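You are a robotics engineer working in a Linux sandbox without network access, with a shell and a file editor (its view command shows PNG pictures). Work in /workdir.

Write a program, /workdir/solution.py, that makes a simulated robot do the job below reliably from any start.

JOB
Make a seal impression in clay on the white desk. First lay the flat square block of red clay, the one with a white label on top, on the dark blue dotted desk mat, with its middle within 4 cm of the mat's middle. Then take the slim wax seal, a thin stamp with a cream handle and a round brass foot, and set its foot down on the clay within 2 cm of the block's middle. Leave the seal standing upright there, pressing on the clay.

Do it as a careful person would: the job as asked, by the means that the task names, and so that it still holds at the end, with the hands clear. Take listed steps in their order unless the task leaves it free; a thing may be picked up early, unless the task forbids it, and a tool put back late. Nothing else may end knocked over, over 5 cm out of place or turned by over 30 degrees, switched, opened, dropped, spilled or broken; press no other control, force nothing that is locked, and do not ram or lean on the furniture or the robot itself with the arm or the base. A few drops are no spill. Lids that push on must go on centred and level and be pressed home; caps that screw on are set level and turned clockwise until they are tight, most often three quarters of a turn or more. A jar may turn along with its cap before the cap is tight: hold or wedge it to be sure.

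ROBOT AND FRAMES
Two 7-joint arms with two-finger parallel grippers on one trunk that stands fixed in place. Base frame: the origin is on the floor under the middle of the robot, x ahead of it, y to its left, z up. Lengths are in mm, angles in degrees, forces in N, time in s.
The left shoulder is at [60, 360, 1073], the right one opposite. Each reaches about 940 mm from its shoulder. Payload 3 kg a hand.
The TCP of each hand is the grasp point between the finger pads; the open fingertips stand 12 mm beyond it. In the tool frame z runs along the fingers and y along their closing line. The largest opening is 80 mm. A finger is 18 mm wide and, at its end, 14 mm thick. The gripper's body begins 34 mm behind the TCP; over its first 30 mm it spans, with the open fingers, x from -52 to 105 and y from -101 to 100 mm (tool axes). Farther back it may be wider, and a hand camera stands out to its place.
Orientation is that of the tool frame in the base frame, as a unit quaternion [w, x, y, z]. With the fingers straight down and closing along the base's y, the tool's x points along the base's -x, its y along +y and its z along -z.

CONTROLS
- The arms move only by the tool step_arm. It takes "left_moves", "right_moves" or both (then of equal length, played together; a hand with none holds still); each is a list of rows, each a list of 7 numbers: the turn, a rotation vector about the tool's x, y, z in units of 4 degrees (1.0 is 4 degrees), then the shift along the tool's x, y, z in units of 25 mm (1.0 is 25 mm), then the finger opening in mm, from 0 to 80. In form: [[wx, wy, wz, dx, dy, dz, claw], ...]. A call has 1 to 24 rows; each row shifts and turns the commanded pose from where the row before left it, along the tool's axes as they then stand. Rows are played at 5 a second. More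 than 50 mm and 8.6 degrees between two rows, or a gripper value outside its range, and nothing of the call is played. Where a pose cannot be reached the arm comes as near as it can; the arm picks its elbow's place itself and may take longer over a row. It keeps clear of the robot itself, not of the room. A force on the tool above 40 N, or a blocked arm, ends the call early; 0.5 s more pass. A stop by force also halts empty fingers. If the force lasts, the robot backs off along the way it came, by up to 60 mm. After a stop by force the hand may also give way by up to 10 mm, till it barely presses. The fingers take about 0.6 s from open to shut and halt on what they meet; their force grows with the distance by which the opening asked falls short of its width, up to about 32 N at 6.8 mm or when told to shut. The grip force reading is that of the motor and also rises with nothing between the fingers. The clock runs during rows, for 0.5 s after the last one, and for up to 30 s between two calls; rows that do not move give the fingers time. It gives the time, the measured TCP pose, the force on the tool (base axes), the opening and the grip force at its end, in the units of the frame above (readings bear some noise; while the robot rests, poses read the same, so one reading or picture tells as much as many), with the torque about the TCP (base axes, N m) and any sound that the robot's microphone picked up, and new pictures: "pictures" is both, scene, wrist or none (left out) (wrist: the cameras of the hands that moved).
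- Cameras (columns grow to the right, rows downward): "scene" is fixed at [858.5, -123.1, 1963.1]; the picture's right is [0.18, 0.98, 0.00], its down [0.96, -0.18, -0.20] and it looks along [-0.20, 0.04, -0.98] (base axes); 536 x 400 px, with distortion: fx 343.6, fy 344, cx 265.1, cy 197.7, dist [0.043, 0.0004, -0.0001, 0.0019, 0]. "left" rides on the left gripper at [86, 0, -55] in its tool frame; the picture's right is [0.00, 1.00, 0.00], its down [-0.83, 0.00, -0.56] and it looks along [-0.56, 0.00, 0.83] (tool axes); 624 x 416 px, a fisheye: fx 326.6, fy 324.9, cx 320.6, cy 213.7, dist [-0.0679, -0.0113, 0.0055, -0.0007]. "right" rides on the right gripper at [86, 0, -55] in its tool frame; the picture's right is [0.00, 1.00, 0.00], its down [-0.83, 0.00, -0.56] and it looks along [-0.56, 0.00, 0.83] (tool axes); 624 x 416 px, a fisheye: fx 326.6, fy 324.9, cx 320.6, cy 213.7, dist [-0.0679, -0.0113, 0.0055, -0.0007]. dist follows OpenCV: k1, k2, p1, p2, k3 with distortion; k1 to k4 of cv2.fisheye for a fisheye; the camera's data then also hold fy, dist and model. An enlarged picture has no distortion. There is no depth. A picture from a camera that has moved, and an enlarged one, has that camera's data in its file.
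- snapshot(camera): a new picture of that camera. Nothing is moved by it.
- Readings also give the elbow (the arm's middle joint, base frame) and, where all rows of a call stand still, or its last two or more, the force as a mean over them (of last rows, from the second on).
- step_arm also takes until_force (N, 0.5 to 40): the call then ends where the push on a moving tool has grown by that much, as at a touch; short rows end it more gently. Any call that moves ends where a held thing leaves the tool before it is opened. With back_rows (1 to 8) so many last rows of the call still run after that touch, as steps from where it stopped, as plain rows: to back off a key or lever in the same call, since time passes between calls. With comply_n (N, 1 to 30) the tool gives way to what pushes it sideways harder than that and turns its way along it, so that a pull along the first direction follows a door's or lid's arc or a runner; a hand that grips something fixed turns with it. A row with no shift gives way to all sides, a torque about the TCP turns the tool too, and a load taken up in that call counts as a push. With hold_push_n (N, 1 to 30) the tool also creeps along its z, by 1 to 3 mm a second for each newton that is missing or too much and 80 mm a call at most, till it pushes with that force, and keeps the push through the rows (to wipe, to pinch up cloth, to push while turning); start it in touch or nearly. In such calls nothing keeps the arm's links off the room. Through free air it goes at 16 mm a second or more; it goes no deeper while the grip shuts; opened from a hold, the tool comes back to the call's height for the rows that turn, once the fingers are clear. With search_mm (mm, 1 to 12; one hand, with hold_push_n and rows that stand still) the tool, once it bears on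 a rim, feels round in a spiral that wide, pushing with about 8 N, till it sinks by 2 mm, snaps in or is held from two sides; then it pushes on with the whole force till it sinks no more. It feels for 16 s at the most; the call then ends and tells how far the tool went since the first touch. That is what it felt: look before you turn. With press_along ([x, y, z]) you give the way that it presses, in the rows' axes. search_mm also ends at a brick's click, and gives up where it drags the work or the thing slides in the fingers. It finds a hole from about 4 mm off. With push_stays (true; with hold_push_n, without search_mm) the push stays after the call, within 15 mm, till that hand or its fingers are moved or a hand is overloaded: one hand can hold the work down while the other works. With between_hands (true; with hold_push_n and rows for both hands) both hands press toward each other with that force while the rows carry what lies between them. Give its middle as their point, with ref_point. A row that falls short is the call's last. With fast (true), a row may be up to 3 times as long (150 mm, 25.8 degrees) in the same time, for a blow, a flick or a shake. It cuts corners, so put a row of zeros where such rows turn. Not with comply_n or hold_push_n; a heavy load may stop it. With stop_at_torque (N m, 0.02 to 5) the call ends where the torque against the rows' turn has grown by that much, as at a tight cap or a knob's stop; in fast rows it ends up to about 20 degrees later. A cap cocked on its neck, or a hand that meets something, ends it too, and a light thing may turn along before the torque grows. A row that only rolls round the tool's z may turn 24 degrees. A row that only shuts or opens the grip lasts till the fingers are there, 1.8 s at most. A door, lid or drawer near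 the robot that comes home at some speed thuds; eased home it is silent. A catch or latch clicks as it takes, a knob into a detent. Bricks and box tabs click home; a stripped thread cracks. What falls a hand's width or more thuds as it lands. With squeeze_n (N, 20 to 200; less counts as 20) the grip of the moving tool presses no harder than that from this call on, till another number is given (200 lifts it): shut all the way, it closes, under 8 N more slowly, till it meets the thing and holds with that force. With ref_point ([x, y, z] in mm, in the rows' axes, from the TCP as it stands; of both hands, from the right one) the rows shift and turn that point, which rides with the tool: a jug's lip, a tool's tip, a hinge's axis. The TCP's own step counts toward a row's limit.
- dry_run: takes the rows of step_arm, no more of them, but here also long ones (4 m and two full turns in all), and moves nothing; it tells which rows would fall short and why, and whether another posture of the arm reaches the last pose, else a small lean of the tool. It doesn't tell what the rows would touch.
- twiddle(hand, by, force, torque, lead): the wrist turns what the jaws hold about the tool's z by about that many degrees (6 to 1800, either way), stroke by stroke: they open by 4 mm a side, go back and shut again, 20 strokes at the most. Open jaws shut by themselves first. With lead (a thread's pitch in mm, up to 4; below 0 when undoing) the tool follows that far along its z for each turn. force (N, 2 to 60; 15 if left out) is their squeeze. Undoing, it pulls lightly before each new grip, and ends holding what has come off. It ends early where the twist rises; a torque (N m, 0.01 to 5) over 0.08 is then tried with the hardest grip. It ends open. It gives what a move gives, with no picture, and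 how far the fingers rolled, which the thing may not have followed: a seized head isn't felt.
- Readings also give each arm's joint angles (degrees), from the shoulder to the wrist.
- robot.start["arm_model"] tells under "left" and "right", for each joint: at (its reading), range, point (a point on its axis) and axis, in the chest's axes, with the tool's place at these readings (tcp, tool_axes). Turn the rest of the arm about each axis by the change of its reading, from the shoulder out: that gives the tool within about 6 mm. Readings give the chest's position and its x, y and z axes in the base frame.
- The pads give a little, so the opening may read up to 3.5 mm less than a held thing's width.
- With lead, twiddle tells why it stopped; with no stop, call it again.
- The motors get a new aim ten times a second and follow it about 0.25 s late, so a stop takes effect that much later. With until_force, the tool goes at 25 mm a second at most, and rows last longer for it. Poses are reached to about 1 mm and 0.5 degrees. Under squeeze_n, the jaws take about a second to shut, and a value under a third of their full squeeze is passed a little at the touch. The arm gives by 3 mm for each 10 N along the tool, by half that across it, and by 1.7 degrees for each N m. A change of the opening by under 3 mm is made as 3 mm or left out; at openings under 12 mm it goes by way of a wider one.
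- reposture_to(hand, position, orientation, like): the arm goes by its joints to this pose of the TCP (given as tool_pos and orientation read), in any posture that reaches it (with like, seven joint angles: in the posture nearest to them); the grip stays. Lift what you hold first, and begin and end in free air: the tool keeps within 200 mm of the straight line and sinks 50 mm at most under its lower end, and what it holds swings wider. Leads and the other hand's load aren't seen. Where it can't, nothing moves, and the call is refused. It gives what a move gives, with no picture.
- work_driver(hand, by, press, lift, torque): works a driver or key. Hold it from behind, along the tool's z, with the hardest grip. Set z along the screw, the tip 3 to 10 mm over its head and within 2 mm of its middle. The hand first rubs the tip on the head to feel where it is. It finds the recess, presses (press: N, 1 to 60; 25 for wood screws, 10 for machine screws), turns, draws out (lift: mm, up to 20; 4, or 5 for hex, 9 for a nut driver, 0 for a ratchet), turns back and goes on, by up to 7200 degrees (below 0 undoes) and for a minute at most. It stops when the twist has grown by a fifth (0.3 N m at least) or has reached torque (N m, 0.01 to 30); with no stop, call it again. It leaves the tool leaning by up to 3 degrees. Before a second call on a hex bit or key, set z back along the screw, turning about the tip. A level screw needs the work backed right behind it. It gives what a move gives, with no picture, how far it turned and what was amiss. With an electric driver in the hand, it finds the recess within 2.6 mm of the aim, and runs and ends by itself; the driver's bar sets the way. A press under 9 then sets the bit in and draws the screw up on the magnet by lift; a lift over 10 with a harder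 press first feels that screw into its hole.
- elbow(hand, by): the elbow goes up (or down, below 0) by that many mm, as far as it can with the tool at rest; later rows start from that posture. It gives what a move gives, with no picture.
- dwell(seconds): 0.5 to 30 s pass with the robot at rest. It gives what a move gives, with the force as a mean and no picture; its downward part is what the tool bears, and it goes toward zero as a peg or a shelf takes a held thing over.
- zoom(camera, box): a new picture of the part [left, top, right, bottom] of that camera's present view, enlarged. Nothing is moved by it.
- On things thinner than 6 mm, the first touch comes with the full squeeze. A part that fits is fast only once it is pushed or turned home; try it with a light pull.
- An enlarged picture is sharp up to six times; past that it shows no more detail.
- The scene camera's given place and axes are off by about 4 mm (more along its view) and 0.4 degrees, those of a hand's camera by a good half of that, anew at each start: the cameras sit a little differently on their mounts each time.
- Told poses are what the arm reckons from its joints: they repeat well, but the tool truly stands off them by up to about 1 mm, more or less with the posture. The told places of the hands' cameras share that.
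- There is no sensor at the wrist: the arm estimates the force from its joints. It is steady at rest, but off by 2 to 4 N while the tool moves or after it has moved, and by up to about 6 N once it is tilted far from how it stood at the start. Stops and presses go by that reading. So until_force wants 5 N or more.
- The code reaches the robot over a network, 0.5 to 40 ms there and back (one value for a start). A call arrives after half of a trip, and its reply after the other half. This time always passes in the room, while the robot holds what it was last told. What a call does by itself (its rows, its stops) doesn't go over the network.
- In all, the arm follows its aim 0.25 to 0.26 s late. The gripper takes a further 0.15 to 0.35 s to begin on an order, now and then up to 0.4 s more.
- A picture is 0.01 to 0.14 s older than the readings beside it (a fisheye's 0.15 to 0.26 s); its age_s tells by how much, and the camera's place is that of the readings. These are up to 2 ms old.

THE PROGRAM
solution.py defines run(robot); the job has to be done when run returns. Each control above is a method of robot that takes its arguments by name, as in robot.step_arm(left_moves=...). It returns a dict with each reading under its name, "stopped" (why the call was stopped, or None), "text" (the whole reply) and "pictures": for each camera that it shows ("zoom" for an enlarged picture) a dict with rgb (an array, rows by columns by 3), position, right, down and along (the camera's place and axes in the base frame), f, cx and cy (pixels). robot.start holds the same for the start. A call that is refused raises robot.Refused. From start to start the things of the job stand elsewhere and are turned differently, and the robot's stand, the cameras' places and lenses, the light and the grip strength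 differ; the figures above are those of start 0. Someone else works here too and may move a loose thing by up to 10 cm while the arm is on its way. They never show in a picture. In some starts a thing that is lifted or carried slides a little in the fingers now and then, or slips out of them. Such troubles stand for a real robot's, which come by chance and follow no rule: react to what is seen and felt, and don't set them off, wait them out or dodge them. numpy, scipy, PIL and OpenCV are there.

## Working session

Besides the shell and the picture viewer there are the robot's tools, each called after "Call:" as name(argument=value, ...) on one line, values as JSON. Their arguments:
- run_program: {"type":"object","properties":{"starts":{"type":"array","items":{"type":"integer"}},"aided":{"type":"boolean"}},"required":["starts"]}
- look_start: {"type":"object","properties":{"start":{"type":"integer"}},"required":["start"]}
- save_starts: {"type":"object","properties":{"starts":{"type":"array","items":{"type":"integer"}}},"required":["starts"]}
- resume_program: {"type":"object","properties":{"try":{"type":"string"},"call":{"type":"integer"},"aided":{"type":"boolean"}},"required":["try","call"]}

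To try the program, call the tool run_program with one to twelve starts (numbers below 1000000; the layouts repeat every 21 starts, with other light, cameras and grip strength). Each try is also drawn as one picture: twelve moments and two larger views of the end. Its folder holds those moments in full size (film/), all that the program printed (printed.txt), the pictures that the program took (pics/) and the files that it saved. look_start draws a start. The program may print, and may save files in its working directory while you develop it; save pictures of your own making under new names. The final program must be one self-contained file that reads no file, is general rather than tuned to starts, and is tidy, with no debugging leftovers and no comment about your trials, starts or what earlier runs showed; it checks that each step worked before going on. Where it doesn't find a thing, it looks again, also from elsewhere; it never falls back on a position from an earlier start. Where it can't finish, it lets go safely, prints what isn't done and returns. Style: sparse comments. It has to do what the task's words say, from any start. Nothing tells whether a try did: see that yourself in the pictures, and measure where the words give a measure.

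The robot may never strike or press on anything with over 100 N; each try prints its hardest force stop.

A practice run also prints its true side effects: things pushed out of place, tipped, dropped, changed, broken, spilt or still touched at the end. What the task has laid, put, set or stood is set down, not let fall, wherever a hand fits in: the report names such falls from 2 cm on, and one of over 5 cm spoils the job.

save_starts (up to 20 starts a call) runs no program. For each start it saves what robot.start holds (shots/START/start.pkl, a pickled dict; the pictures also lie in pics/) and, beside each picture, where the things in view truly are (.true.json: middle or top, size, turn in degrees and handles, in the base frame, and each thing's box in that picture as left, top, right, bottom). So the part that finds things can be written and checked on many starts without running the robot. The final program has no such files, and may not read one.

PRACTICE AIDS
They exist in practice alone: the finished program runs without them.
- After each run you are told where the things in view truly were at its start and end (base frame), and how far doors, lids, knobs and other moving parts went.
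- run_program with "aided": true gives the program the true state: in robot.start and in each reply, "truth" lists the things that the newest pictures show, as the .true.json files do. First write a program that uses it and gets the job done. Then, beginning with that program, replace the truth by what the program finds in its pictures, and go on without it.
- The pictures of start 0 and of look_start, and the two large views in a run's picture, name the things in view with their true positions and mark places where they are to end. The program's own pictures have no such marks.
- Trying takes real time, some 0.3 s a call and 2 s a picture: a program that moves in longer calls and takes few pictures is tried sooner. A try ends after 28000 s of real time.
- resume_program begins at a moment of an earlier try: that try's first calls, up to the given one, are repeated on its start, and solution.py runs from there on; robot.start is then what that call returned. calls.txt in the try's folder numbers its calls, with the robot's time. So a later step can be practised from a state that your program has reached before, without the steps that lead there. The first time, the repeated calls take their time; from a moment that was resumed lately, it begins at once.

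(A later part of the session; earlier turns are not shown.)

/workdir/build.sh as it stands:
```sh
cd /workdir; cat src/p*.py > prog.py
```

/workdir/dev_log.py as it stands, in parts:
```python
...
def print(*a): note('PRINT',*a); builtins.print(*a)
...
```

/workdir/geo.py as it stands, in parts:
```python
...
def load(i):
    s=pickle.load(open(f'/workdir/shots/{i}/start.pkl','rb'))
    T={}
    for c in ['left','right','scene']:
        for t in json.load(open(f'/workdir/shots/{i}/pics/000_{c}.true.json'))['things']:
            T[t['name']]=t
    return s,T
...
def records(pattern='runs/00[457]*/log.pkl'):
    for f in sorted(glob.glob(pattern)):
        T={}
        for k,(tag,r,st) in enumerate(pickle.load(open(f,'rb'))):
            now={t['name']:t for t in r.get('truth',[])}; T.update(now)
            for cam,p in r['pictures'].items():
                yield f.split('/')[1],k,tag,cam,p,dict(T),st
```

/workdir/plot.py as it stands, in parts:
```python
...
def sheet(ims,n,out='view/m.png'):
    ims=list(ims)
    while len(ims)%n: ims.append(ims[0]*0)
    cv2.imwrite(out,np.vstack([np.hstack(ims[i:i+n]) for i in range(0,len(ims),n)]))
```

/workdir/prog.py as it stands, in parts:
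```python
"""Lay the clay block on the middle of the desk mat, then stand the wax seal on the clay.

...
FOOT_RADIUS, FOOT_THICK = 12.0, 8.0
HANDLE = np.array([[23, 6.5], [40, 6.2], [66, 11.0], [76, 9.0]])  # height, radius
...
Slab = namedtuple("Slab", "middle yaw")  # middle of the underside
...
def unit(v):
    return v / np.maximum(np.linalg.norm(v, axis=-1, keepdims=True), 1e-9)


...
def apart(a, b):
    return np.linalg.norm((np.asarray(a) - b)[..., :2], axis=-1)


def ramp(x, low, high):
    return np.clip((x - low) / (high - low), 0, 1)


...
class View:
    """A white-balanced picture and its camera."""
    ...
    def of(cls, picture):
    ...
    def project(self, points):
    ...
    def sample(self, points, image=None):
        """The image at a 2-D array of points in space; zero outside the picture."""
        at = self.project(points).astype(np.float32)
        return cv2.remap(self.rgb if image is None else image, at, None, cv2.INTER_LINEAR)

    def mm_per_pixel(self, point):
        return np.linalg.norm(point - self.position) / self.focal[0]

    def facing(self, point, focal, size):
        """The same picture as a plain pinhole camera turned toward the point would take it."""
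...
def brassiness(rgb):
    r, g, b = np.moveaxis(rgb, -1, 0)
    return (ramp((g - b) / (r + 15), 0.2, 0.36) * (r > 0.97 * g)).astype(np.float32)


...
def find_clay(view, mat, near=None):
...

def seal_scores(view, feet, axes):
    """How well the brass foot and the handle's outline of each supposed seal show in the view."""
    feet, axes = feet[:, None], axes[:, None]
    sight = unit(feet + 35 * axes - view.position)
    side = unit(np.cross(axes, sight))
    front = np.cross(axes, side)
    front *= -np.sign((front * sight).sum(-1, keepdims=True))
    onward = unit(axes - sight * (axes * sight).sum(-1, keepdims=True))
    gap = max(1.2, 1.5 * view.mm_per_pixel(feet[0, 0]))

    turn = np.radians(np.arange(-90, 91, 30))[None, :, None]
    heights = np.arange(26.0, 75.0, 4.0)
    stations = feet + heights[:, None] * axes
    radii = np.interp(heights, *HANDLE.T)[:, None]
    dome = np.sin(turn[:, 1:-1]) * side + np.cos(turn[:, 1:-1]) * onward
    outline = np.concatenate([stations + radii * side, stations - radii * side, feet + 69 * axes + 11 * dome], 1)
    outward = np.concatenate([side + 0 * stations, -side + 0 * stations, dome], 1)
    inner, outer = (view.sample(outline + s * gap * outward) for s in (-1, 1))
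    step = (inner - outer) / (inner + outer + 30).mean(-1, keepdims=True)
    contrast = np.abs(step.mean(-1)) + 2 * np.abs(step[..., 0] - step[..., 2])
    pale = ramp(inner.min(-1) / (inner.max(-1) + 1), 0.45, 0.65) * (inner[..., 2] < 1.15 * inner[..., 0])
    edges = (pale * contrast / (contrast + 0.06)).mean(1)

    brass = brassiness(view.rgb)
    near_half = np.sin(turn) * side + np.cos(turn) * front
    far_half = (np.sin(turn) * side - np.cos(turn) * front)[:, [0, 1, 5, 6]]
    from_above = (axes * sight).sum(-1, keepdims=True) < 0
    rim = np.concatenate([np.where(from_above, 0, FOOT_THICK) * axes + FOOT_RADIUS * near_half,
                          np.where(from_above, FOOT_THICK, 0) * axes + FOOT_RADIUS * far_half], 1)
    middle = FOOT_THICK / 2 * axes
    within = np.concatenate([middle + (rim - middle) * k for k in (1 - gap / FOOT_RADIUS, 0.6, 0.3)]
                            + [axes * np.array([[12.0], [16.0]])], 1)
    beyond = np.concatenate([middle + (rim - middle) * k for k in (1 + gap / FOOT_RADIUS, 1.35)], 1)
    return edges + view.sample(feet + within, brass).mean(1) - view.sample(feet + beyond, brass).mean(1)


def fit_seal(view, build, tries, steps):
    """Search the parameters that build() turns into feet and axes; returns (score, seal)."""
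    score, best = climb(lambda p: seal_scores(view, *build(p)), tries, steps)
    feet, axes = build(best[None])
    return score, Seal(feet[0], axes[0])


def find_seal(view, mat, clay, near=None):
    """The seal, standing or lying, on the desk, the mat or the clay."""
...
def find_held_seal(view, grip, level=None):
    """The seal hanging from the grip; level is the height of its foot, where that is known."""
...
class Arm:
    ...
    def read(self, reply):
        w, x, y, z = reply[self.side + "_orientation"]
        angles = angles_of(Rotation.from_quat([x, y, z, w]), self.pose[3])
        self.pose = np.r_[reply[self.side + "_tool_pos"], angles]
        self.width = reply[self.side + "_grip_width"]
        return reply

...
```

```bash
cd /workdir && cut -c1-250 runs/009_start1/log.txt
```

```text
1 move<travel<withdraw 3.0 l [459.7, 379.1, 990.6] [180.0, -0.1, 0.0] F [-2.5, -0.8, -2.0] w 79.9  clay[917.0, -340.0, 758.0]y90.0t0 wax [816.0, 348.0, 790.0]y-174.0t0 
2 move<travel<withdraw 5.0 r [460.0, -380.3, 989.6] [180.0, -0.0, 0.0] F [2.2, -0.7, -0.1] w 79.9  clay[917.0, -340.0, 758.0]y90.0t0 wax [816.0, 348.0, 790.0]y-174.0t0 
3 locate_mat snapshot clay[917.0, -340.0, 758.0]y90.0t0 wax [816.0, 348.0, 790.0]y-174.0t0
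    find_mat [[681.9, -78.2, 750.0], -0.2] 0.4
    find_clay [[920.9, -344.6, 750.0], 0.1] 0.1
4 move<survey<lay_clay 10.7 r [459.7, -380.0, 989.5] [353.7, 0.0, -0.1] F [-0.6, 0.2, 0.8] w 79.9  clay[917.0, -340.0, 758.0]y90.0t0 wax [816.0, 348.0, 790.0]y-174.0t0 
5 move<survey<lay_clay 14.7 r [715.5, -348.2, 1019.8] [1.5, 66.8, -0.5] F [0.6, -1.6, 2.5] w 79.9  clay[917.0, -340.0, 758.0]y90.0t0 wax [816.0, 348.0, 790.0]y-174.0t0 
6 move<survey<lay_clay 15.4 r [716.3, -348.2, 1019.9] [0.3, 67.0, 0.7] F [0.2, -1.4, 2.2] w 79.9  clay[917.0, -340.0, 758.0]y90.0t0 wax [816.0, 348.0, 790.0]y-174.0t0 
7 look<survey<lay_clay 16.3 r [716.3, -348.3, 1019.9] [0.3, 67.0, 0.7] F [0.3, -1.5, 1.8] w 79.9  clay[917.0, -340.0, 758.0]y90.0t0 wax [816.0, 348.0, 790.0]y-174.0t0 
8 move<survey<lay_clay 17.6 r [714.7, -299.5, 1020.4] [1.1, 66.9, -0.2] F [0.7, -0.7, 1.4] w 79.9  clay[917.0, -340.0, 758.0]y90.0t0 wax [816.0, 348.0, 790.0]y-174.0t0 
9 look<survey<lay_clay 18.5 r [714.9, -298.7, 1020.6] [1.3, 66.9, -0.3] F [0.2, -0.6, 1.1] w 79.9  clay[917.0, -340.0, 758.0]y90.0t0 wax [816.0, 348.0, 790.0]y-174.0t0 
10 move<survey<lay_clay 19.7 r [675.3, -299.0, 989.9] [1.3, 67.2, -0.3] F [1.1, -0.6, 2.6] w 79.9  clay[917.0, -340.0, 758.0]y90.0t0 wax [816.0, 348.0, 790.0]y-174.0t0 
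11 look<survey<lay_clay 20.7 r [675.6, -299.4, 989.9] [1.1, 67.0, -0.1] F [1.1, -0.6, 2.6] w 79.9  clay[917.0, -340.0, 758.0]y90.0t0 wax [816.0, 348.0, 790.0]y-174.0t0 
12 move<survey<lay_clay 21.9 r [675.5, -347.9, 989.3] [1.6, 67.2, -0.4] F [1.5, 1.9, 2.9] w 79.9  clay[917.0, -340.0, 758.0]y90.0t0 wax [816.0, 348.0, 790.0]y-174.0t0 
13 look<survey<lay_clay 22.8 r [675.4, -348.7, 989.0] [1.3, 67.0, -0.3] F [1.2, 0.3, 2.6] w 79.9  clay[917.0, -340.0, 758.0]y90.0t0 wax [816.0, 348.0, 790.0]y-174.0t0 
    find_clay [[917.9, -338.0, 750.0], -0.7] 0.2
14 reaches<choose<choose<plan_for_clay<plan<close_in<lay_clay every row is in reach
    choose 693 ([917.9, -338.0, 768.2, 359.3, 26.0, 0.0], [917.9, -338.0, 768.2, 359.3, 26.0, 0.0], 34.7) 10.1
15 move<travel<close_in<lay_clay 34.5 r [863.6, -339.1, 869.3] [359.4, 26.2, 0.0] F [1.1, -1.1, 1.4] w 79.9  clay[917.0, -340.0, 758.0]y90.0t0 wax [816.0, 348.0, 790.0]y-174.0t0 
16 look<close_in<lay_clay 35.4 r [863.5, -339.4, 869.5] [359.4, 26.2, 0.0] F [0.9, -1.3, 1.3] w 79.9  clay[917.0, -340.0, 758.0]y90.0t0 wax [816.0, 348.0, 790.0]y-174.0t0 
    find_clay [[918.5, -338.1, 750.0], 0.3] 0.1
17 reaches<choose<choose<plan_for_clay<plan<close_in<lay_clay every row is in reach
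    choose 693 ([918.5, -338.1, 768.2, 360.3, 26.0, 0.0], [918.5, -338.1, 768.2, 360.3, 26.0, 0.0], 34.6) 0.5
18 move<close_in<lay_clay 37.1 r [908.5, -338.4, 806.4] [0.1, 25.9, 0.2] F [0.0, 0.4, 0.4] w 79.9  clay[917.0, -340.0, 758.0]y90.0t0 wax [816.0, 348.0, 790.0]y-174.0t0 
19 look<close_in<lay_clay 38.0 r [908.2, -338.1, 806.0] [360.0, 26.0, 0.1] F [-0.1, 0.4, 0.4] w 79.9  clay[917.0, -340.0, 758.0]y90.0t0 wax [816.0, 348.0, 790.0]y-174.0t0 
    find_clay [[918.2, -338.0, 750.0], 0.1] 0.1
20 move<take<lay_clay 39.1 r [908.2, -338.3, 806.1] [0.6, 26.0, 0.1] F [0.6, 0.3, 0.0] w 79.9  clay[917.0, -340.0, 758.0]y90.0t0 wax [816.0, 348.0, 790.0]y-174.0t0 
21 move<feel<take<lay_clay 41.2 r [918.4, -337.9, 768.6] [0.3, 25.8, -0.3] F [0.0, 0.1, 1.6] w 79.9  clay[917.0, -340.0, 758.0]y90.0t0 wax [816.0, 348.0, 790.0]y-174.0t0 
22 look<take<lay_clay 42.2 r [918.5, -338.1, 768.9] [0.3, 25.8, -0.3] F [0.0, 0.1, 1.7] w 79.9  clay[917.0, -340.0, 758.0]y90.0t0 wax [816.0, 348.0, 790.0]y-174.0t0 
    find_clay [[918.1, -337.9, 750.0], -0.8] 0.1
23 grip<take<lay_clay 45.0 r [918.9, -338.5, 768.7] [0.5, 25.8, -0.5] F [-0.1, -0.2, 1.7] w 55.4  clay[918.0, -338.0, 758.0]y90.0t0 wax [816.0, 348.0, 790.0]y-174.0t0 
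24 reaches<choose<choose<lay_clay every row is in reach
    choose 81 ([679.5, -71.4, 784.7, 360.5, 25.8, -0.5], [679.5, -71.4, 784.7, 360.5, 25.8, -0.5], 37.6) 0.2
25 move<carry<lay_clay 49.4 r [680.1, -70.9, 785.4] [0.3, 25.8, -0.4] F [1.6, -2.6, -0.6] w 55.4  clay[679.0, -71.0, 775.0]y90.0t0 wax [816.0, 348.0, 790.0]y-174.0t0 
26 move<feel<lay_clay 50.9 r [679.8, -70.5, 771.7] [0.4, 25.8, -0.3] F [-0.1, -1.9, 2.4] w 55.4 stopped in row 5 (right hand): the force on the tool changed by as muc clay[678.0, -70.0, 761.0]y90.0t0 wax [816.0, 348.0, 790.0]y-174.0t0 
27 move<feel<lay_clay 51.9 r [679.7, -70.5, 771.7] [0.3, 25.8, -0.3] F [-0.7, -2.3, 1.9] w 55.4 stopped in row 2 (right hand): the force on the tool changed by as muc clay[678.0, -70.0, 761.0]y90.0t0 wax [816.0, 348.0, 790.0]y-174.0t0 
28 grip<lay_clay 53.2 r [679.7, -70.5, 771.7] [0.4, 25.8, -0.3] F [0.1, -1.7, 1.2] w 79.6  clay[678.0, -70.0, 761.0]y90.0t0 wax [816.0, 348.0, 790.0]y-174.0t0 
29 move<withdraw 54.6 r [679.8, -71.2, 813.4] [0.3, 25.8, -0.3] F [1.0, -0.7, 0.6] w 79.6  clay[678.0, -70.0, 761.0]y90.0t0 wax [816.0, 348.0, 790.0]y-174.0t0 
30 move<travel<withdraw 58.3 r [459.0, -380.4, 988.7] [360.0, 0.3, 0.2] F [0.5, 0.5, 0.5] w 79.6  clay[678.0, -70.0, 761.0]y90.0t0 wax [816.0, 348.0, 790.0]y-174.0t0 
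31 locate_mat snapshot clay[678.0, -70.0, 761.0]y90.0t0 wax [816.0, 348.0, 790.0]y-174.0t0
    find_mat [[678.6, -71.4, 750.0], -0.2] 0.2
    find_clay [[678.6, -66.5, 753.0], 0.7] 0.1
32 views<search zoom clay[678.0, -70.0, 761.0]y90.0t0 wax [816.0, 348.0, 790.0]y-174.0t0
    find_clay [[678.1, -67.6, 753.0], -0.2] 0.1
    find_seal None 0.0
33 views<search zoom clay[678.0, -70.0, 761.0]y90.0t0 wax [816.0, 348.0, 790.0]y-174.0t0
    find_clay None 0.1
    find_seal [[815.9, 350.2, 750.0], [0.0, 0.0, 1.0]] 0.1
34 reaches<choose<choose<plan<close_in<move_seal every row is in reach
    choose 52 ([815.9, 350.2, 814.0, 179.3, -15.0, 0.0], [815.9, 350.2, 814.0, 179.3, -15.0, 0.0], 149.7) 0.6
35 move<travel<close_in<move_seal 62.5 l [761.0, 351.1, 913.5] [179.3, -14.6, 0.0] F [-1.6, -1.1, -1.2] w 79.9  clay[678.0, -70.0, 761.0]y90.0t0 wax [816.0, 348.0, 790.0]y-174.0t0 
36 look<close_in<move_seal 63.4 l [760.9, 351.1, 913.6] [179.3, -14.7, 0.0] F [-1.6, -1.0, -1.3] w 79.9  clay[678.0, -70.0, 761.0]y90.0t0 wax [816.0, 348.0, 790.0]y-174.0t0 
    find_seal [[820.4, 348.0, 750.0], [0.0, 0.0, 1.0]] 0.1
37 reaches<choose<choose<true_camera<close_in<move_seal every row is in reach
    choose 4 ([807.0, 290.0, 913.6, 259.3, -14.7, 0.0], [807.0, 290.0, 913.6, 259.3, -14.7, 0.0], 166.9) 0.5
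38 move<true_camera<close_in<move_seal 66.6 l [806.3, 289.5, 913.1] [259.2, -14.8, -0.1] F [-2.2, -1.2, -2.9] w 79.9  clay[678.0, -70.0, 761.0]y90.0t0 wax [816.0, 348.0, 790.0]y-174.0t0 
39 look<true_camera<close_in<move_seal 67.5 l [806.4, 289.7, 913.5] [259.1, -14.7, 0.1] F [-2.4, -1.1, -2.7] w 79.9  clay[678.0, -70.0, 761.0]y90.0t0 wax [816.0, 348.0, 790.0]y-174.0t0 
    find_seal [[817.5, 354.2, 750.0], [0.0, 0.0, 1.0]] 0.2
40 reaches<choose<choose<plan<close_in<move_seal every row is in reach
    choose 52 ([815.3, 349.4, 814.0, 179.2, -15.0, 0.0], [815.3, 349.4, 814.0, 179.2, -15.0, 0.0], 149.9) 0.5
41 move<travel<close_in<move_seal 71.1 l [760.5, 350.4, 914.2] [179.1, -15.2, -0.3] F [-0.4, -1.9, -1.1] w 79.9  clay[678.0, -70.0, 761.0]y90.0t0 wax [816.0, 348.0, 790.0]y-174.0t0 
42 move<close_in<move_seal 72.4 l [805.3, 349.1, 852.5] [179.4, -14.9, 0.2] F [-1.1, -1.6, -2.1] w 79.9  clay[678.0, -70.0, 761.0]y90.0t0 wax [816.0, 348.0, 790.0]y-174.0t0 
43 look<close_in<move_seal 73.4 l [805.0, 349.0, 852.1] [179.4, -14.9, 0.2] F [-1.3, -1.9, -2.9] w 79.9  clay[678.0, -70.0, 761.0]y90.0t0 wax [816.0, 348.0, 790.0]y-174.0t0 
    find_seal [[814.8, 350.0, 750.0], [0.0, 0.0, 1.0]] 0.2
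44 move<take<move_seal 74.5 l [805.2, 350.2, 852.2] [179.4, -14.9, 0.2] F [-1.3, -2.3, -2.8] w 79.9  clay[678.0, -70.0, 761.0]y90.0t0 wax [816.0, 348.0, 790.0]y-174.0t0 
45 move<feel<take<move_seal 76.6 l [814.5, 349.8, 814.2] [178.9, -14.9, 0.2] F [-0.5, -0.9, -1.7] w 79.9  clay[678.0, -70.0, 761.0]y90.0t0 wax [816.0, 348.0, 790.0]y-174.0t0 
46 look<take<move_seal 77.6 l [814.4, 349.8, 814.0] [178.9, -14.9, 0.2] F [-0.7, -0.9, -1.7] w 79.9  clay[678.0, -70.0, 761.0]y90.0t0 wax [816.0, 348.0, 790.0]y-174.0t0 
    find_seal [[814.3, 350.1, 750.0], [0.0, 0.0, 1.0]] 0.1
47 grip<take<move_seal 81.4 l [814.5, 349.9, 814.0] [178.9, -14.9, 0.2] F [-0.7, -0.9, -1.8] w 20.2  clay[678.0, -70.0, 761.0]y90.0t0 wax [816.0, 349.0, 790.0]y-175.0t1 
48 reaches<choose<choose<seal_route<move_seal every row is in reach
    choose 7 ([801.7, 311.0, 830.0, 173.7, -14.9, 0.2], [678.5, -66.2, 849.0, 145.4, -14.9, 0.2], 150.1) 0.2
49 move<carry<move_seal 86.8 l [678.4, -66.5, 846.8] [145.4, -14.9, -0.2] F [-2.2, -0.9, -2.4] w 20.2  clay[678.0, -70.0, 761.0]y90.0t0 wax [679.0, -68.0, 823.0]y151.0t0 
50 look<press<move_seal 87.7 l [678.3, -66.4, 846.6] [145.2, -14.9, -0.3] F [-2.1, -0.6, -2.3] w 20.2  clay[678.0, -70.0, 761.0]y90.0t0 wax [679.0, -68.0, 823.0]y151.0t0 
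    find_clay [[677.2, -67.9, 753.0], 0.1] 0.1
    find_held_seal [[684.7, -69.4, 779.0], [-0.1, 0.0, 1.0]] 0.2
51 move<carry<press<move_seal 89.1 l [670.7, -65.3, 847.5] [145.2, -14.9, -0.3] F [-0.9, -2.4, -3.7] w 20.2  clay[678.0, -70.0, 761.0]y90.0t0 wax [671.0, -67.0, 824.0]y151.0t0 
52 move<feel<press<move_seal 90.8 l [670.9, -65.3, 832.3] [145.2, -14.9, -0.3] F [-2.2, -1.0, -1.5] w 20.2 stopped in row 6 (left hand): the force on the tool changed by as much clay[678.0, -70.0, 761.0]y90.0t0 wax [672.0, -67.0, 809.0]y151.0t0 
53 move<feel<press<move_seal 91.9 l [671.3, -65.7, 832.3] [145.2, -15.0, -0.2] F [-1.3, -0.9, -1.6] w 20.2 stopped in row 3 (left hand): the force on the tool changed by as much clay[678.0, -70.0, 761.0]y90.0t0 wax [672.0, -67.0, 809.0]y151.0t0 
54 look<press<move_seal 92.8 l [671.2, -65.6, 832.3] [145.2, -15.0, -0.2] F [-1.6, -0.9, -2.0] w 20.2  clay[678.0, -70.0, 761.0]y90.0t0 wax [672.0, -67.0, 809.0]y151.0t0 
    find_clay [[677.6, -68.1, 753.0], 0.6] 0.1
    find_held_seal [[677.2, -67.3, 769.0], [-0.1, 0.0, 1.0]] 0.0
55 move<feel<withdraw<move_seal 94.2 l [670.9, -65.4, 832.3] [145.2, -14.9, -0.3] F [-2.1, -1.1, -2.3] w 20.2 stopped in row 2 (left hand): the force on the tool changed by as much clay[678.0, -70.0, 761.0]y90.0t0 wax [671.0, -67.0, 809.0]y151.0t0 
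56 move<feel<withdraw<move_seal 95.3 l [671.1, -65.6, 832.2] [145.2, -15.0, -0.2] F [-1.7, -1.6, -1.8] w 20.2 stopped in row 3 (left hand): the force on the tool changed by as much clay[678.0, -71.0, 761.0]y90.0t0 wax [672.0, -67.0, 809.0]y151.0t0 
57 grip<withdraw<move_seal 97.0 l [671.0, -65.5, 832.2] [145.2, -15.0, -0.2] F [-2.0, -1.4, -2.3] w 79.9  clay[678.0, -71.0, 761.0]y90.0t0 wax [671.0, -67.0, 809.0]y151.0t0 
58 move<withdraw<move_seal 98.4 l [670.8, -65.5, 873.8] [145.3, -15.0, -0.2] F [-3.6, -0.8, -2.6] w 79.9  clay[678.0, -71.0, 761.0]y90.0t0 wax [671.0, -67.0, 809.0]y151.0t0 
59 move<travel<withdraw<move_seal 102.7 l [459.7, 380.3, 990.5] [145.3, -0.1, 0.2] F [-1.4, -1.2, -3.1] w 79.9  clay[678.0, -71.0, 761.0]y90.0t0 wax [671.0, -67.0, 809.0]y151.0t0 
60 locate_mat snapshot clay[678.0, -71.0, 761.0]y90.0t0 wax [671.0, -67.0, 809.0]y151.0t0
    find_mat [[678.6, -71.2, 750.0], -0.2] 0.2
    find_clay [[678.7, -66.6, 753.0], 0.3] 0.1
61 views<search zoom clay[678.0, -71.0, 761.0]y90.0t0 wax [671.0, -67.0, 809.0]y151.0t0
    find_clay [[678.1, -67.6, 753.0], -0.3] 0.1
    find_seal [[667.8, -60.4, 769.0], [0.0, 0.0, 1.0]] 0.2
PRINT Done: the seal stands on the clay.
```

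View /workdir/runs/009_start1/film.png

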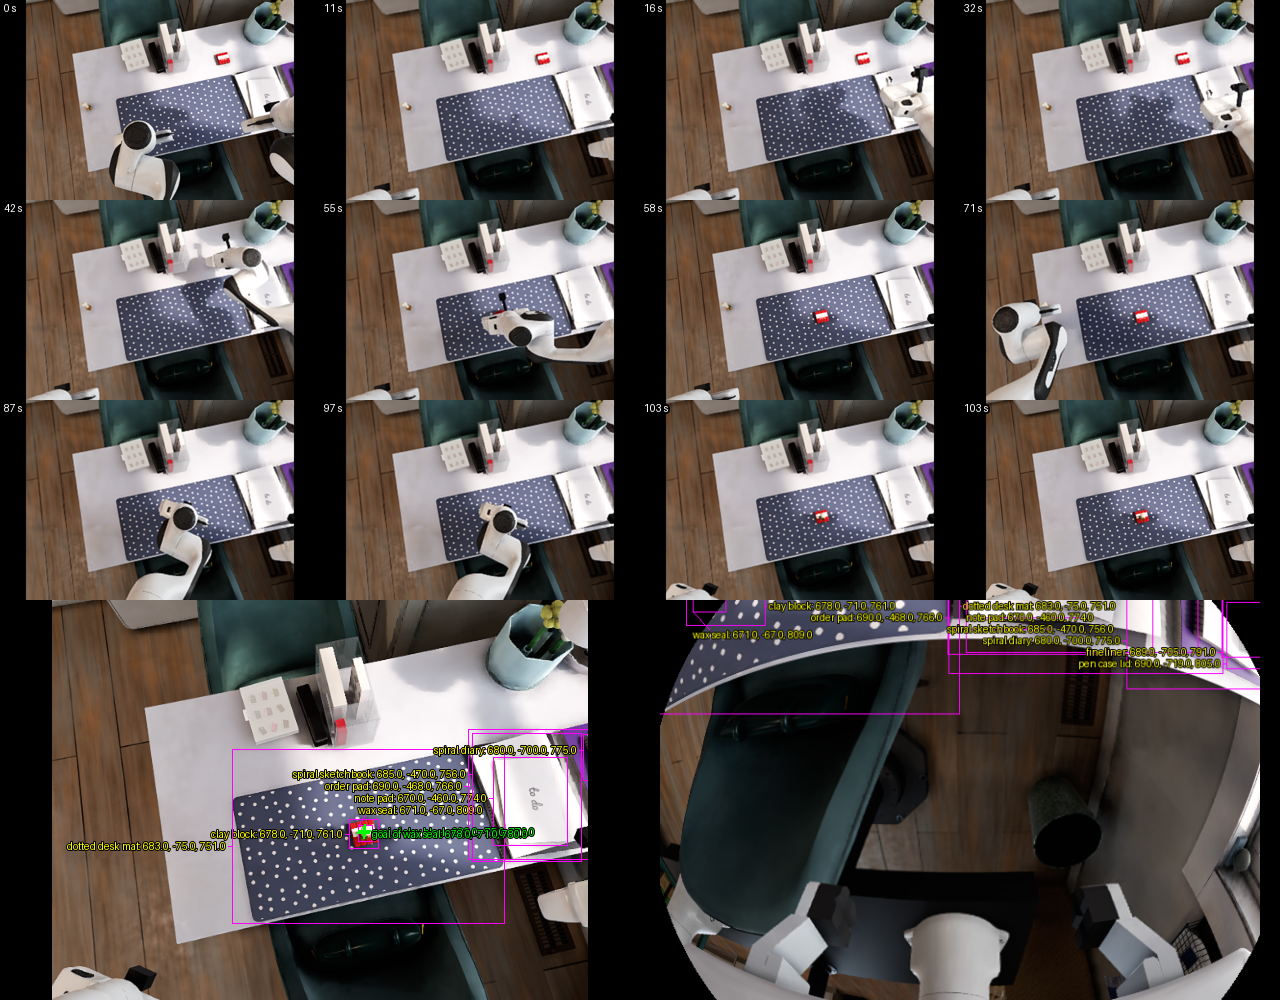

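```bash
cd /workdir && cat > t_keep.py <<'E'
import pickle,glob,numpy as np,cv2
import prog as P
def items(pattern,names):
    for f in sorted(glob.glob(pattern+'/keep.pkl')):
        for k,(name,v,args,r,T) in enumerate(pickle.load(open(f,'rb'))[0]):
            if name in names:
                v=P.View(**dict(v,rgb=v['rgb'].astype(np.float32))); yield f.split('/')[1],k,name,v,args,r,T
def draw(v,foot,axis,im,c):
    a=np.radians(np.arange(0,360,12)); u=P.unit(np.cross(axis,[0.3,1,0.1])); w=np.cross(axis,u)
    for h,r in((0,12),(8,12),(66,11)):
        q=v.project(foot+h*axis+r*(np.cos(a)[:,None]*u+np.sin(a)[:,None]*w)); cv2.polylines(im,[np.int32(q*16)],True,c,1,cv2.LINE_AA,4)
def crop(v,foot,axis=P.UP,truth=None,size=380,mm=120):
    at=foot+22*axis; l=v.facing(at,np.linalg.norm(at-v.position)*size/mm,(size,size))
    im=np.uint8(l.rgb.clip(0,255))[...,::-1].copy(); raw=im.copy()
    m=P.brassiness(l.rgb)[...,None]; im=np.uint8(im*(1-m)+m*np.array([255,0,0]))
    draw(l,foot,axis,im,(0,255,255))
    if truth is not None: draw(l,truth,P.UP,im,(0,255,0))
    return np.vstack([raw,im])
if __name__=='__main__':
    import sys,plot
    ims=[]
    for run,k,name,v,args,r,T in items(sys.argv[1],('find_held_seal','find_seal')):
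        if r and r[0][2]>760: ims.append(crop(v,*r,truth=np.array(T['wax seal']['centre'])-[0,0,40])); cv2.putText(ims[-1],f'{run} {k}',(3,14),0,0.45,(0,255,255),1)
    plot.sheet(ims[:10],min(5,len(ims)))
E
python t_keep.py 'runs/009*'
```

```text
(no output)
```

View /workdir/view/m.png

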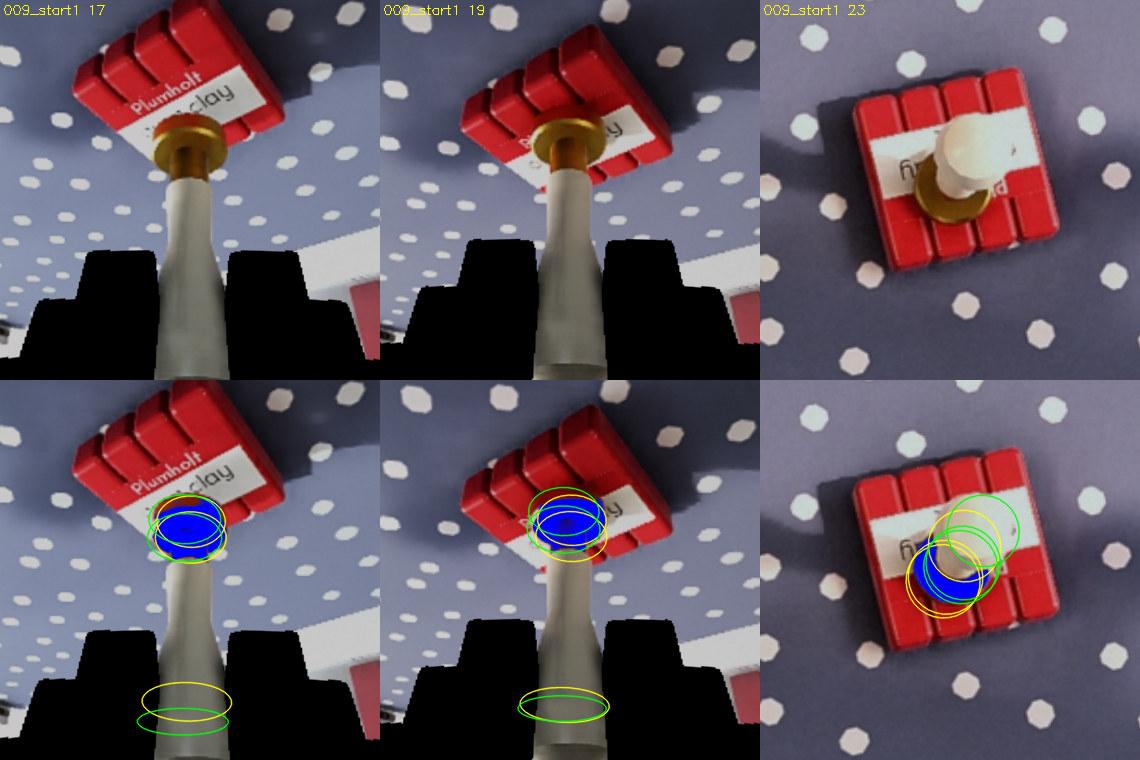

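```bash
cd /workdir && python - <<'E'
s=open('src/p2_vision.py').read()
a=s.index('def seal_scores'); b=s.index('def fit_seal')
s=s[:a]+'''def seal_scores(view, feet, axes):
    """How well the handle's outline and the brass foot of each supposed seal show in the view."""
    feet, axes = feet[:, None], axes[:, None]
    sight = unit(feet + FOOT_THICK * axes - view.position)
    slant = (axes * sight).sum(-1, keepdims=True)
    side = unit(np.cross(axes, sight))
    front, onward = unit(slant * axes - sight), unit(axes - slant * sight)
    gap = max(1.2, 1.5 * view.mm_per_pixel(feet[0, 0]))

    heights = np.arange(26.0, 75.0, 4.0)[:, None]
    radii, stations = np.interp(heights, *HANDLE.T), feet + heights * axes
    turn = np.radians(np.arange(-60, 61, 30))[:, None]
    dome = np.sin(turn) * side + np.cos(turn) * onward
    outline = np.concatenate([stations + radii * side, stations - radii * side, feet + 69 * axes + 11 * dome], 1)
    outward = np.concatenate([side + 0 * stations, -side + 0 * stations, dome], 1)
    inner, outer = (view.sample(outline + s * gap * outward) for s in (-1, 1))
    step = (inner - outer) / (inner + outer + 30).mean(-1, keepdims=True)
    contrast = np.abs(step.mean(-1)) + 2 * np.abs(step[..., 0] - step[..., 2])
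    pale = ramp(inner.min(-1) / (inner.max(-1) + 1), 0.45, 0.65) * (inner[..., 2] < 1.15 * inner[..., 0])
    edges = (pale * contrast / (contrast + 0.06)).mean(1)

    # The foot's side mirrors what it stands on, so its face counts for more.
    turn = np.radians(np.arange(15, 360, 30))[:, None]
    ring, near = np.sin(turn) * side + np.cos(turn) * front, np.cos(turn) > 0
    face = np.where(slant < 0, FOOT_THICK, 0)
    rim = np.where(near, FOOT_THICK - face, face) * axes + FOOT_RADIUS * ring
    normal = unit(ring - sight * (ring * sight).sum(-1, keepdims=True))
    within = np.concatenate([face * axes + r * ring for r in (FOOT_RADIUS - gap, 7)]
                            + [FOOT_THICK / 2 * axes + FOOT_RADIUS * ring[:, near[:, 0]], [[12], [18]] * axes], 1)
    beyond = np.concatenate([rim + d * normal for d in (gap, 2 * gap + 1.5)], 1)
    to_handle = within[:, :, None] - (stations - feet)[:, None, ::2]
    off_sight = np.linalg.norm(np.cross(to_handle, sight[:, None]), axis=-1)
    shown = (off_sight > radii[::2, 0]).all(-1) | (slant[..., 0] > -0.8)
    weights = shown * np.r_[np.ones(24), np.full(6, 0.7), 1, 1] + 1e-3
    brass = brassiness(view.rgb)
    return (edges + np.average(view.sample(feet + within, brass), 1, weights)
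            - view.sample(feet + beyond, brass).mean(1))


'''+s[b:]
open('src/p2_vision.py','w').write(s)
E
sh build.sh; cat > t_seal.py <<'E'
from geo import *
import prog as P, time, collections,sys
res=collections.defaultdict(list)
t=time.time()
for run,k,tag,cam,p,T,st in records():
    if not(cam=='left' and tag in('slook','spre','sdown','sopen','saway','lsearch','sset','scarry') or tag in('zseal','zleft','zend')): continue
    c=T['clay block']; m=T['dotted desk mat']; mat=P.Slab(np.array([*m['centre'][:2],750.]),0.)
    s=T['wax seal']; v=P.View.of(p); true=np.array(s['centre'])-[0,0,40]; clay=P.Slab(np.array(c['centre'])-[0,0,8],c['yaw'])
    if tag in('sset','scarry'): f=P.find_held_seal(v,np.array(st['left_tool_pos']),true[2] if tag=='sset' else None)
    else: f=P.find_seal(v,mat,clay)
    if f is None: print(run,k,tag,'None',true,s['tilt']); continue
    e=f.foot-true; sc=P.seal_scores(v,f.foot[None],f.axis[None])[0]
    if tag in('sset','sopen','saway','zend','scarry') and P.apart(true,clay.middle)<20:
        g=P.find_clay(v,mat,clay.middle)
        if g is None: print(run,k,tag,'no clay'); continue
        e-=(g.middle-clay.middle); tag+='-rel'
    res[tag].append([*e,sc])
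    if np.linalg.norm(e)>(7 if cam=='left' or 'rel' in tag else 22) or f.axis[2]<0.9: print(run,k,tag,e.round(1),f.axis.round(1),s['tilt'],round(sc,2))
for k,v in res.items(): v=np.array(v); print(k,len(v),v.mean(0).round(1),v.std(0).round(1),np.abs(v).max(0).round(1),v[:,3].min().round(2))
print(time.time()-t)
from t_keep import items
for run,k,name,v,args,r,T in items('runs/009*',('find_held_seal','find_seal')):
    a=[P.Slab(*x) if isinstance(x,tuple) else x for x in args]; f=getattr(P,name)(v,*a)
    if f: print(name,(f.foot-T['wax seal']['centre']+[0,0,40]).round(1))
E
python t_seal.py
```

```text
004_start18 12 slook [-7.9 -0.2 12. ] [1. 0. 0.] 0 1.18
005_start10 32 zend None [ 775. -113.  753.] 0
005_start11 20 scarry no clay
005_start12 17 spre [-7.5 -0.6 12. ] [ 1. -0.  0.] 0 1.22
005_start13 21 scarry [ 3.7 -3.3 -6.7] [-0.   0.1  1. ] 1 1.74
005_start13 22 scarry-rel [ 5.  -1.7 -6.2] [-0.   0.1  1. ] 0 1.74
005_start2 19 scarry [ 8.8 -3.  -3.6] [-0.1  0.1  1. ] 1 1.78
005_start3 14 slook [-11.2  -2.4  12. ] [ 1.  -0.1  0. ] 0 1.21
005_start4 32 zend None [ 740. -169.  753.] 0
005_start6 20 scarry-rel [ 5.  -3.6 -7.8] [-0.1  0.1  1. ] 0 1.71
005_start9 25 zend no clay
007_start17 1 lsearch [-5.7  5.   0. ] [0. 0. 1.] 0 1.36
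007_start18 1 lsearch [-3.4  8.7  0. ] [0. 0. 1.] 0 1.19
007_start2 1 lsearch [7.  1.4 0. ] [0. 0. 1.] 0 1.51
slook 14 [-0.5 -1.3  1.7  1.3] [4.9 1.9 4.2 0.1] [11.2  5.3 12.   1.5] 1.16
spre 14 [-0.1 -1.   0.9  1.5] [3.6 1.3 3.1 0.1] [ 7.5  4.1 12.   1.6] 1.22
sdown 14 [-0.8 -0.8  0.   1.6] [3.  1.5 0.  0.1] [6.2 4.5 0.  1.7] 1.48
scarry 16 [ 2.5 -2.2 -2.9  1.7] [2.8 1.8 2.4 0.1] [8.8 5.4 6.7 1.8] 1.43
scarry-rel 11 [ 1.9 -1.2 -3.   1.7] [1.8 2.3 2.2 0.1] [5.  5.2 7.8 1.8] 1.53
sset-rel 12 [-0.9  0.2  0.   1.6] [0.9 1.  0.  0.1] [2.3 2.  0.  1.8] 1.45
sopen-rel 12 [-0.9  0.5  0.   1.7] [0.5 0.8 0.  0. ] [2.3 1.6 0.  1.7] 1.57
saway-rel 12 [-0.9  0.1  0.   1.6] [0.5 0.4 0.  0.1] [2.  1.3 0.  1.7] 1.56
zseal 12 [-2.8  1.5  0.   1.5] [7.6 3.7 0.  0.1] [20.   6.7  0.   1.7] 1.29
zleft 12 [-2.9  1.1  0.   1.4] [7.7 4.  0.  0.1] [20.   6.8  0.   1.6] 1.13
sset 2 [-1.  -0.7  0.   1.7] [2.  3.2 0.  0.1] [3.  3.9 0.  1.8] 1.55
sopen 2 [-1.5  0.5  0.   1.5] [0.9 1.4 0.  0. ] [2.4 1.8 0.  1.6] 1.51
saway 2 [-4.3  1.7  0.   1.5] [0.8 0.6 0.  0.1] [5.1 2.4 0.  1.5] 1.44
zend-rel 8 [ 0.3 -0.2  0.   1.4] [0.7 0.4 0.  0.2] [2.  1.2 0.  1.6] 1.19
lsearch 6 [-1.2  3.1  0.   1.3] [4.2 3.1 0.  0.1] [7.  8.7 0.  1.5] 1.09
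37.95171499252319
find_seal [1.5 2.9 0. ]
find_seal [3.2 0.  0. ]
find_seal [1.4 5.4 0. ]
find_seal [-2.6  2.1  0. ]
find_seal [-2.2  2.5  0. ]
find_held_seal [ 3.2  0.3 -4. ]
find_held_seal [-0.8  3.1  0. ]
find_seal [0.8 2.6 0. ]
```

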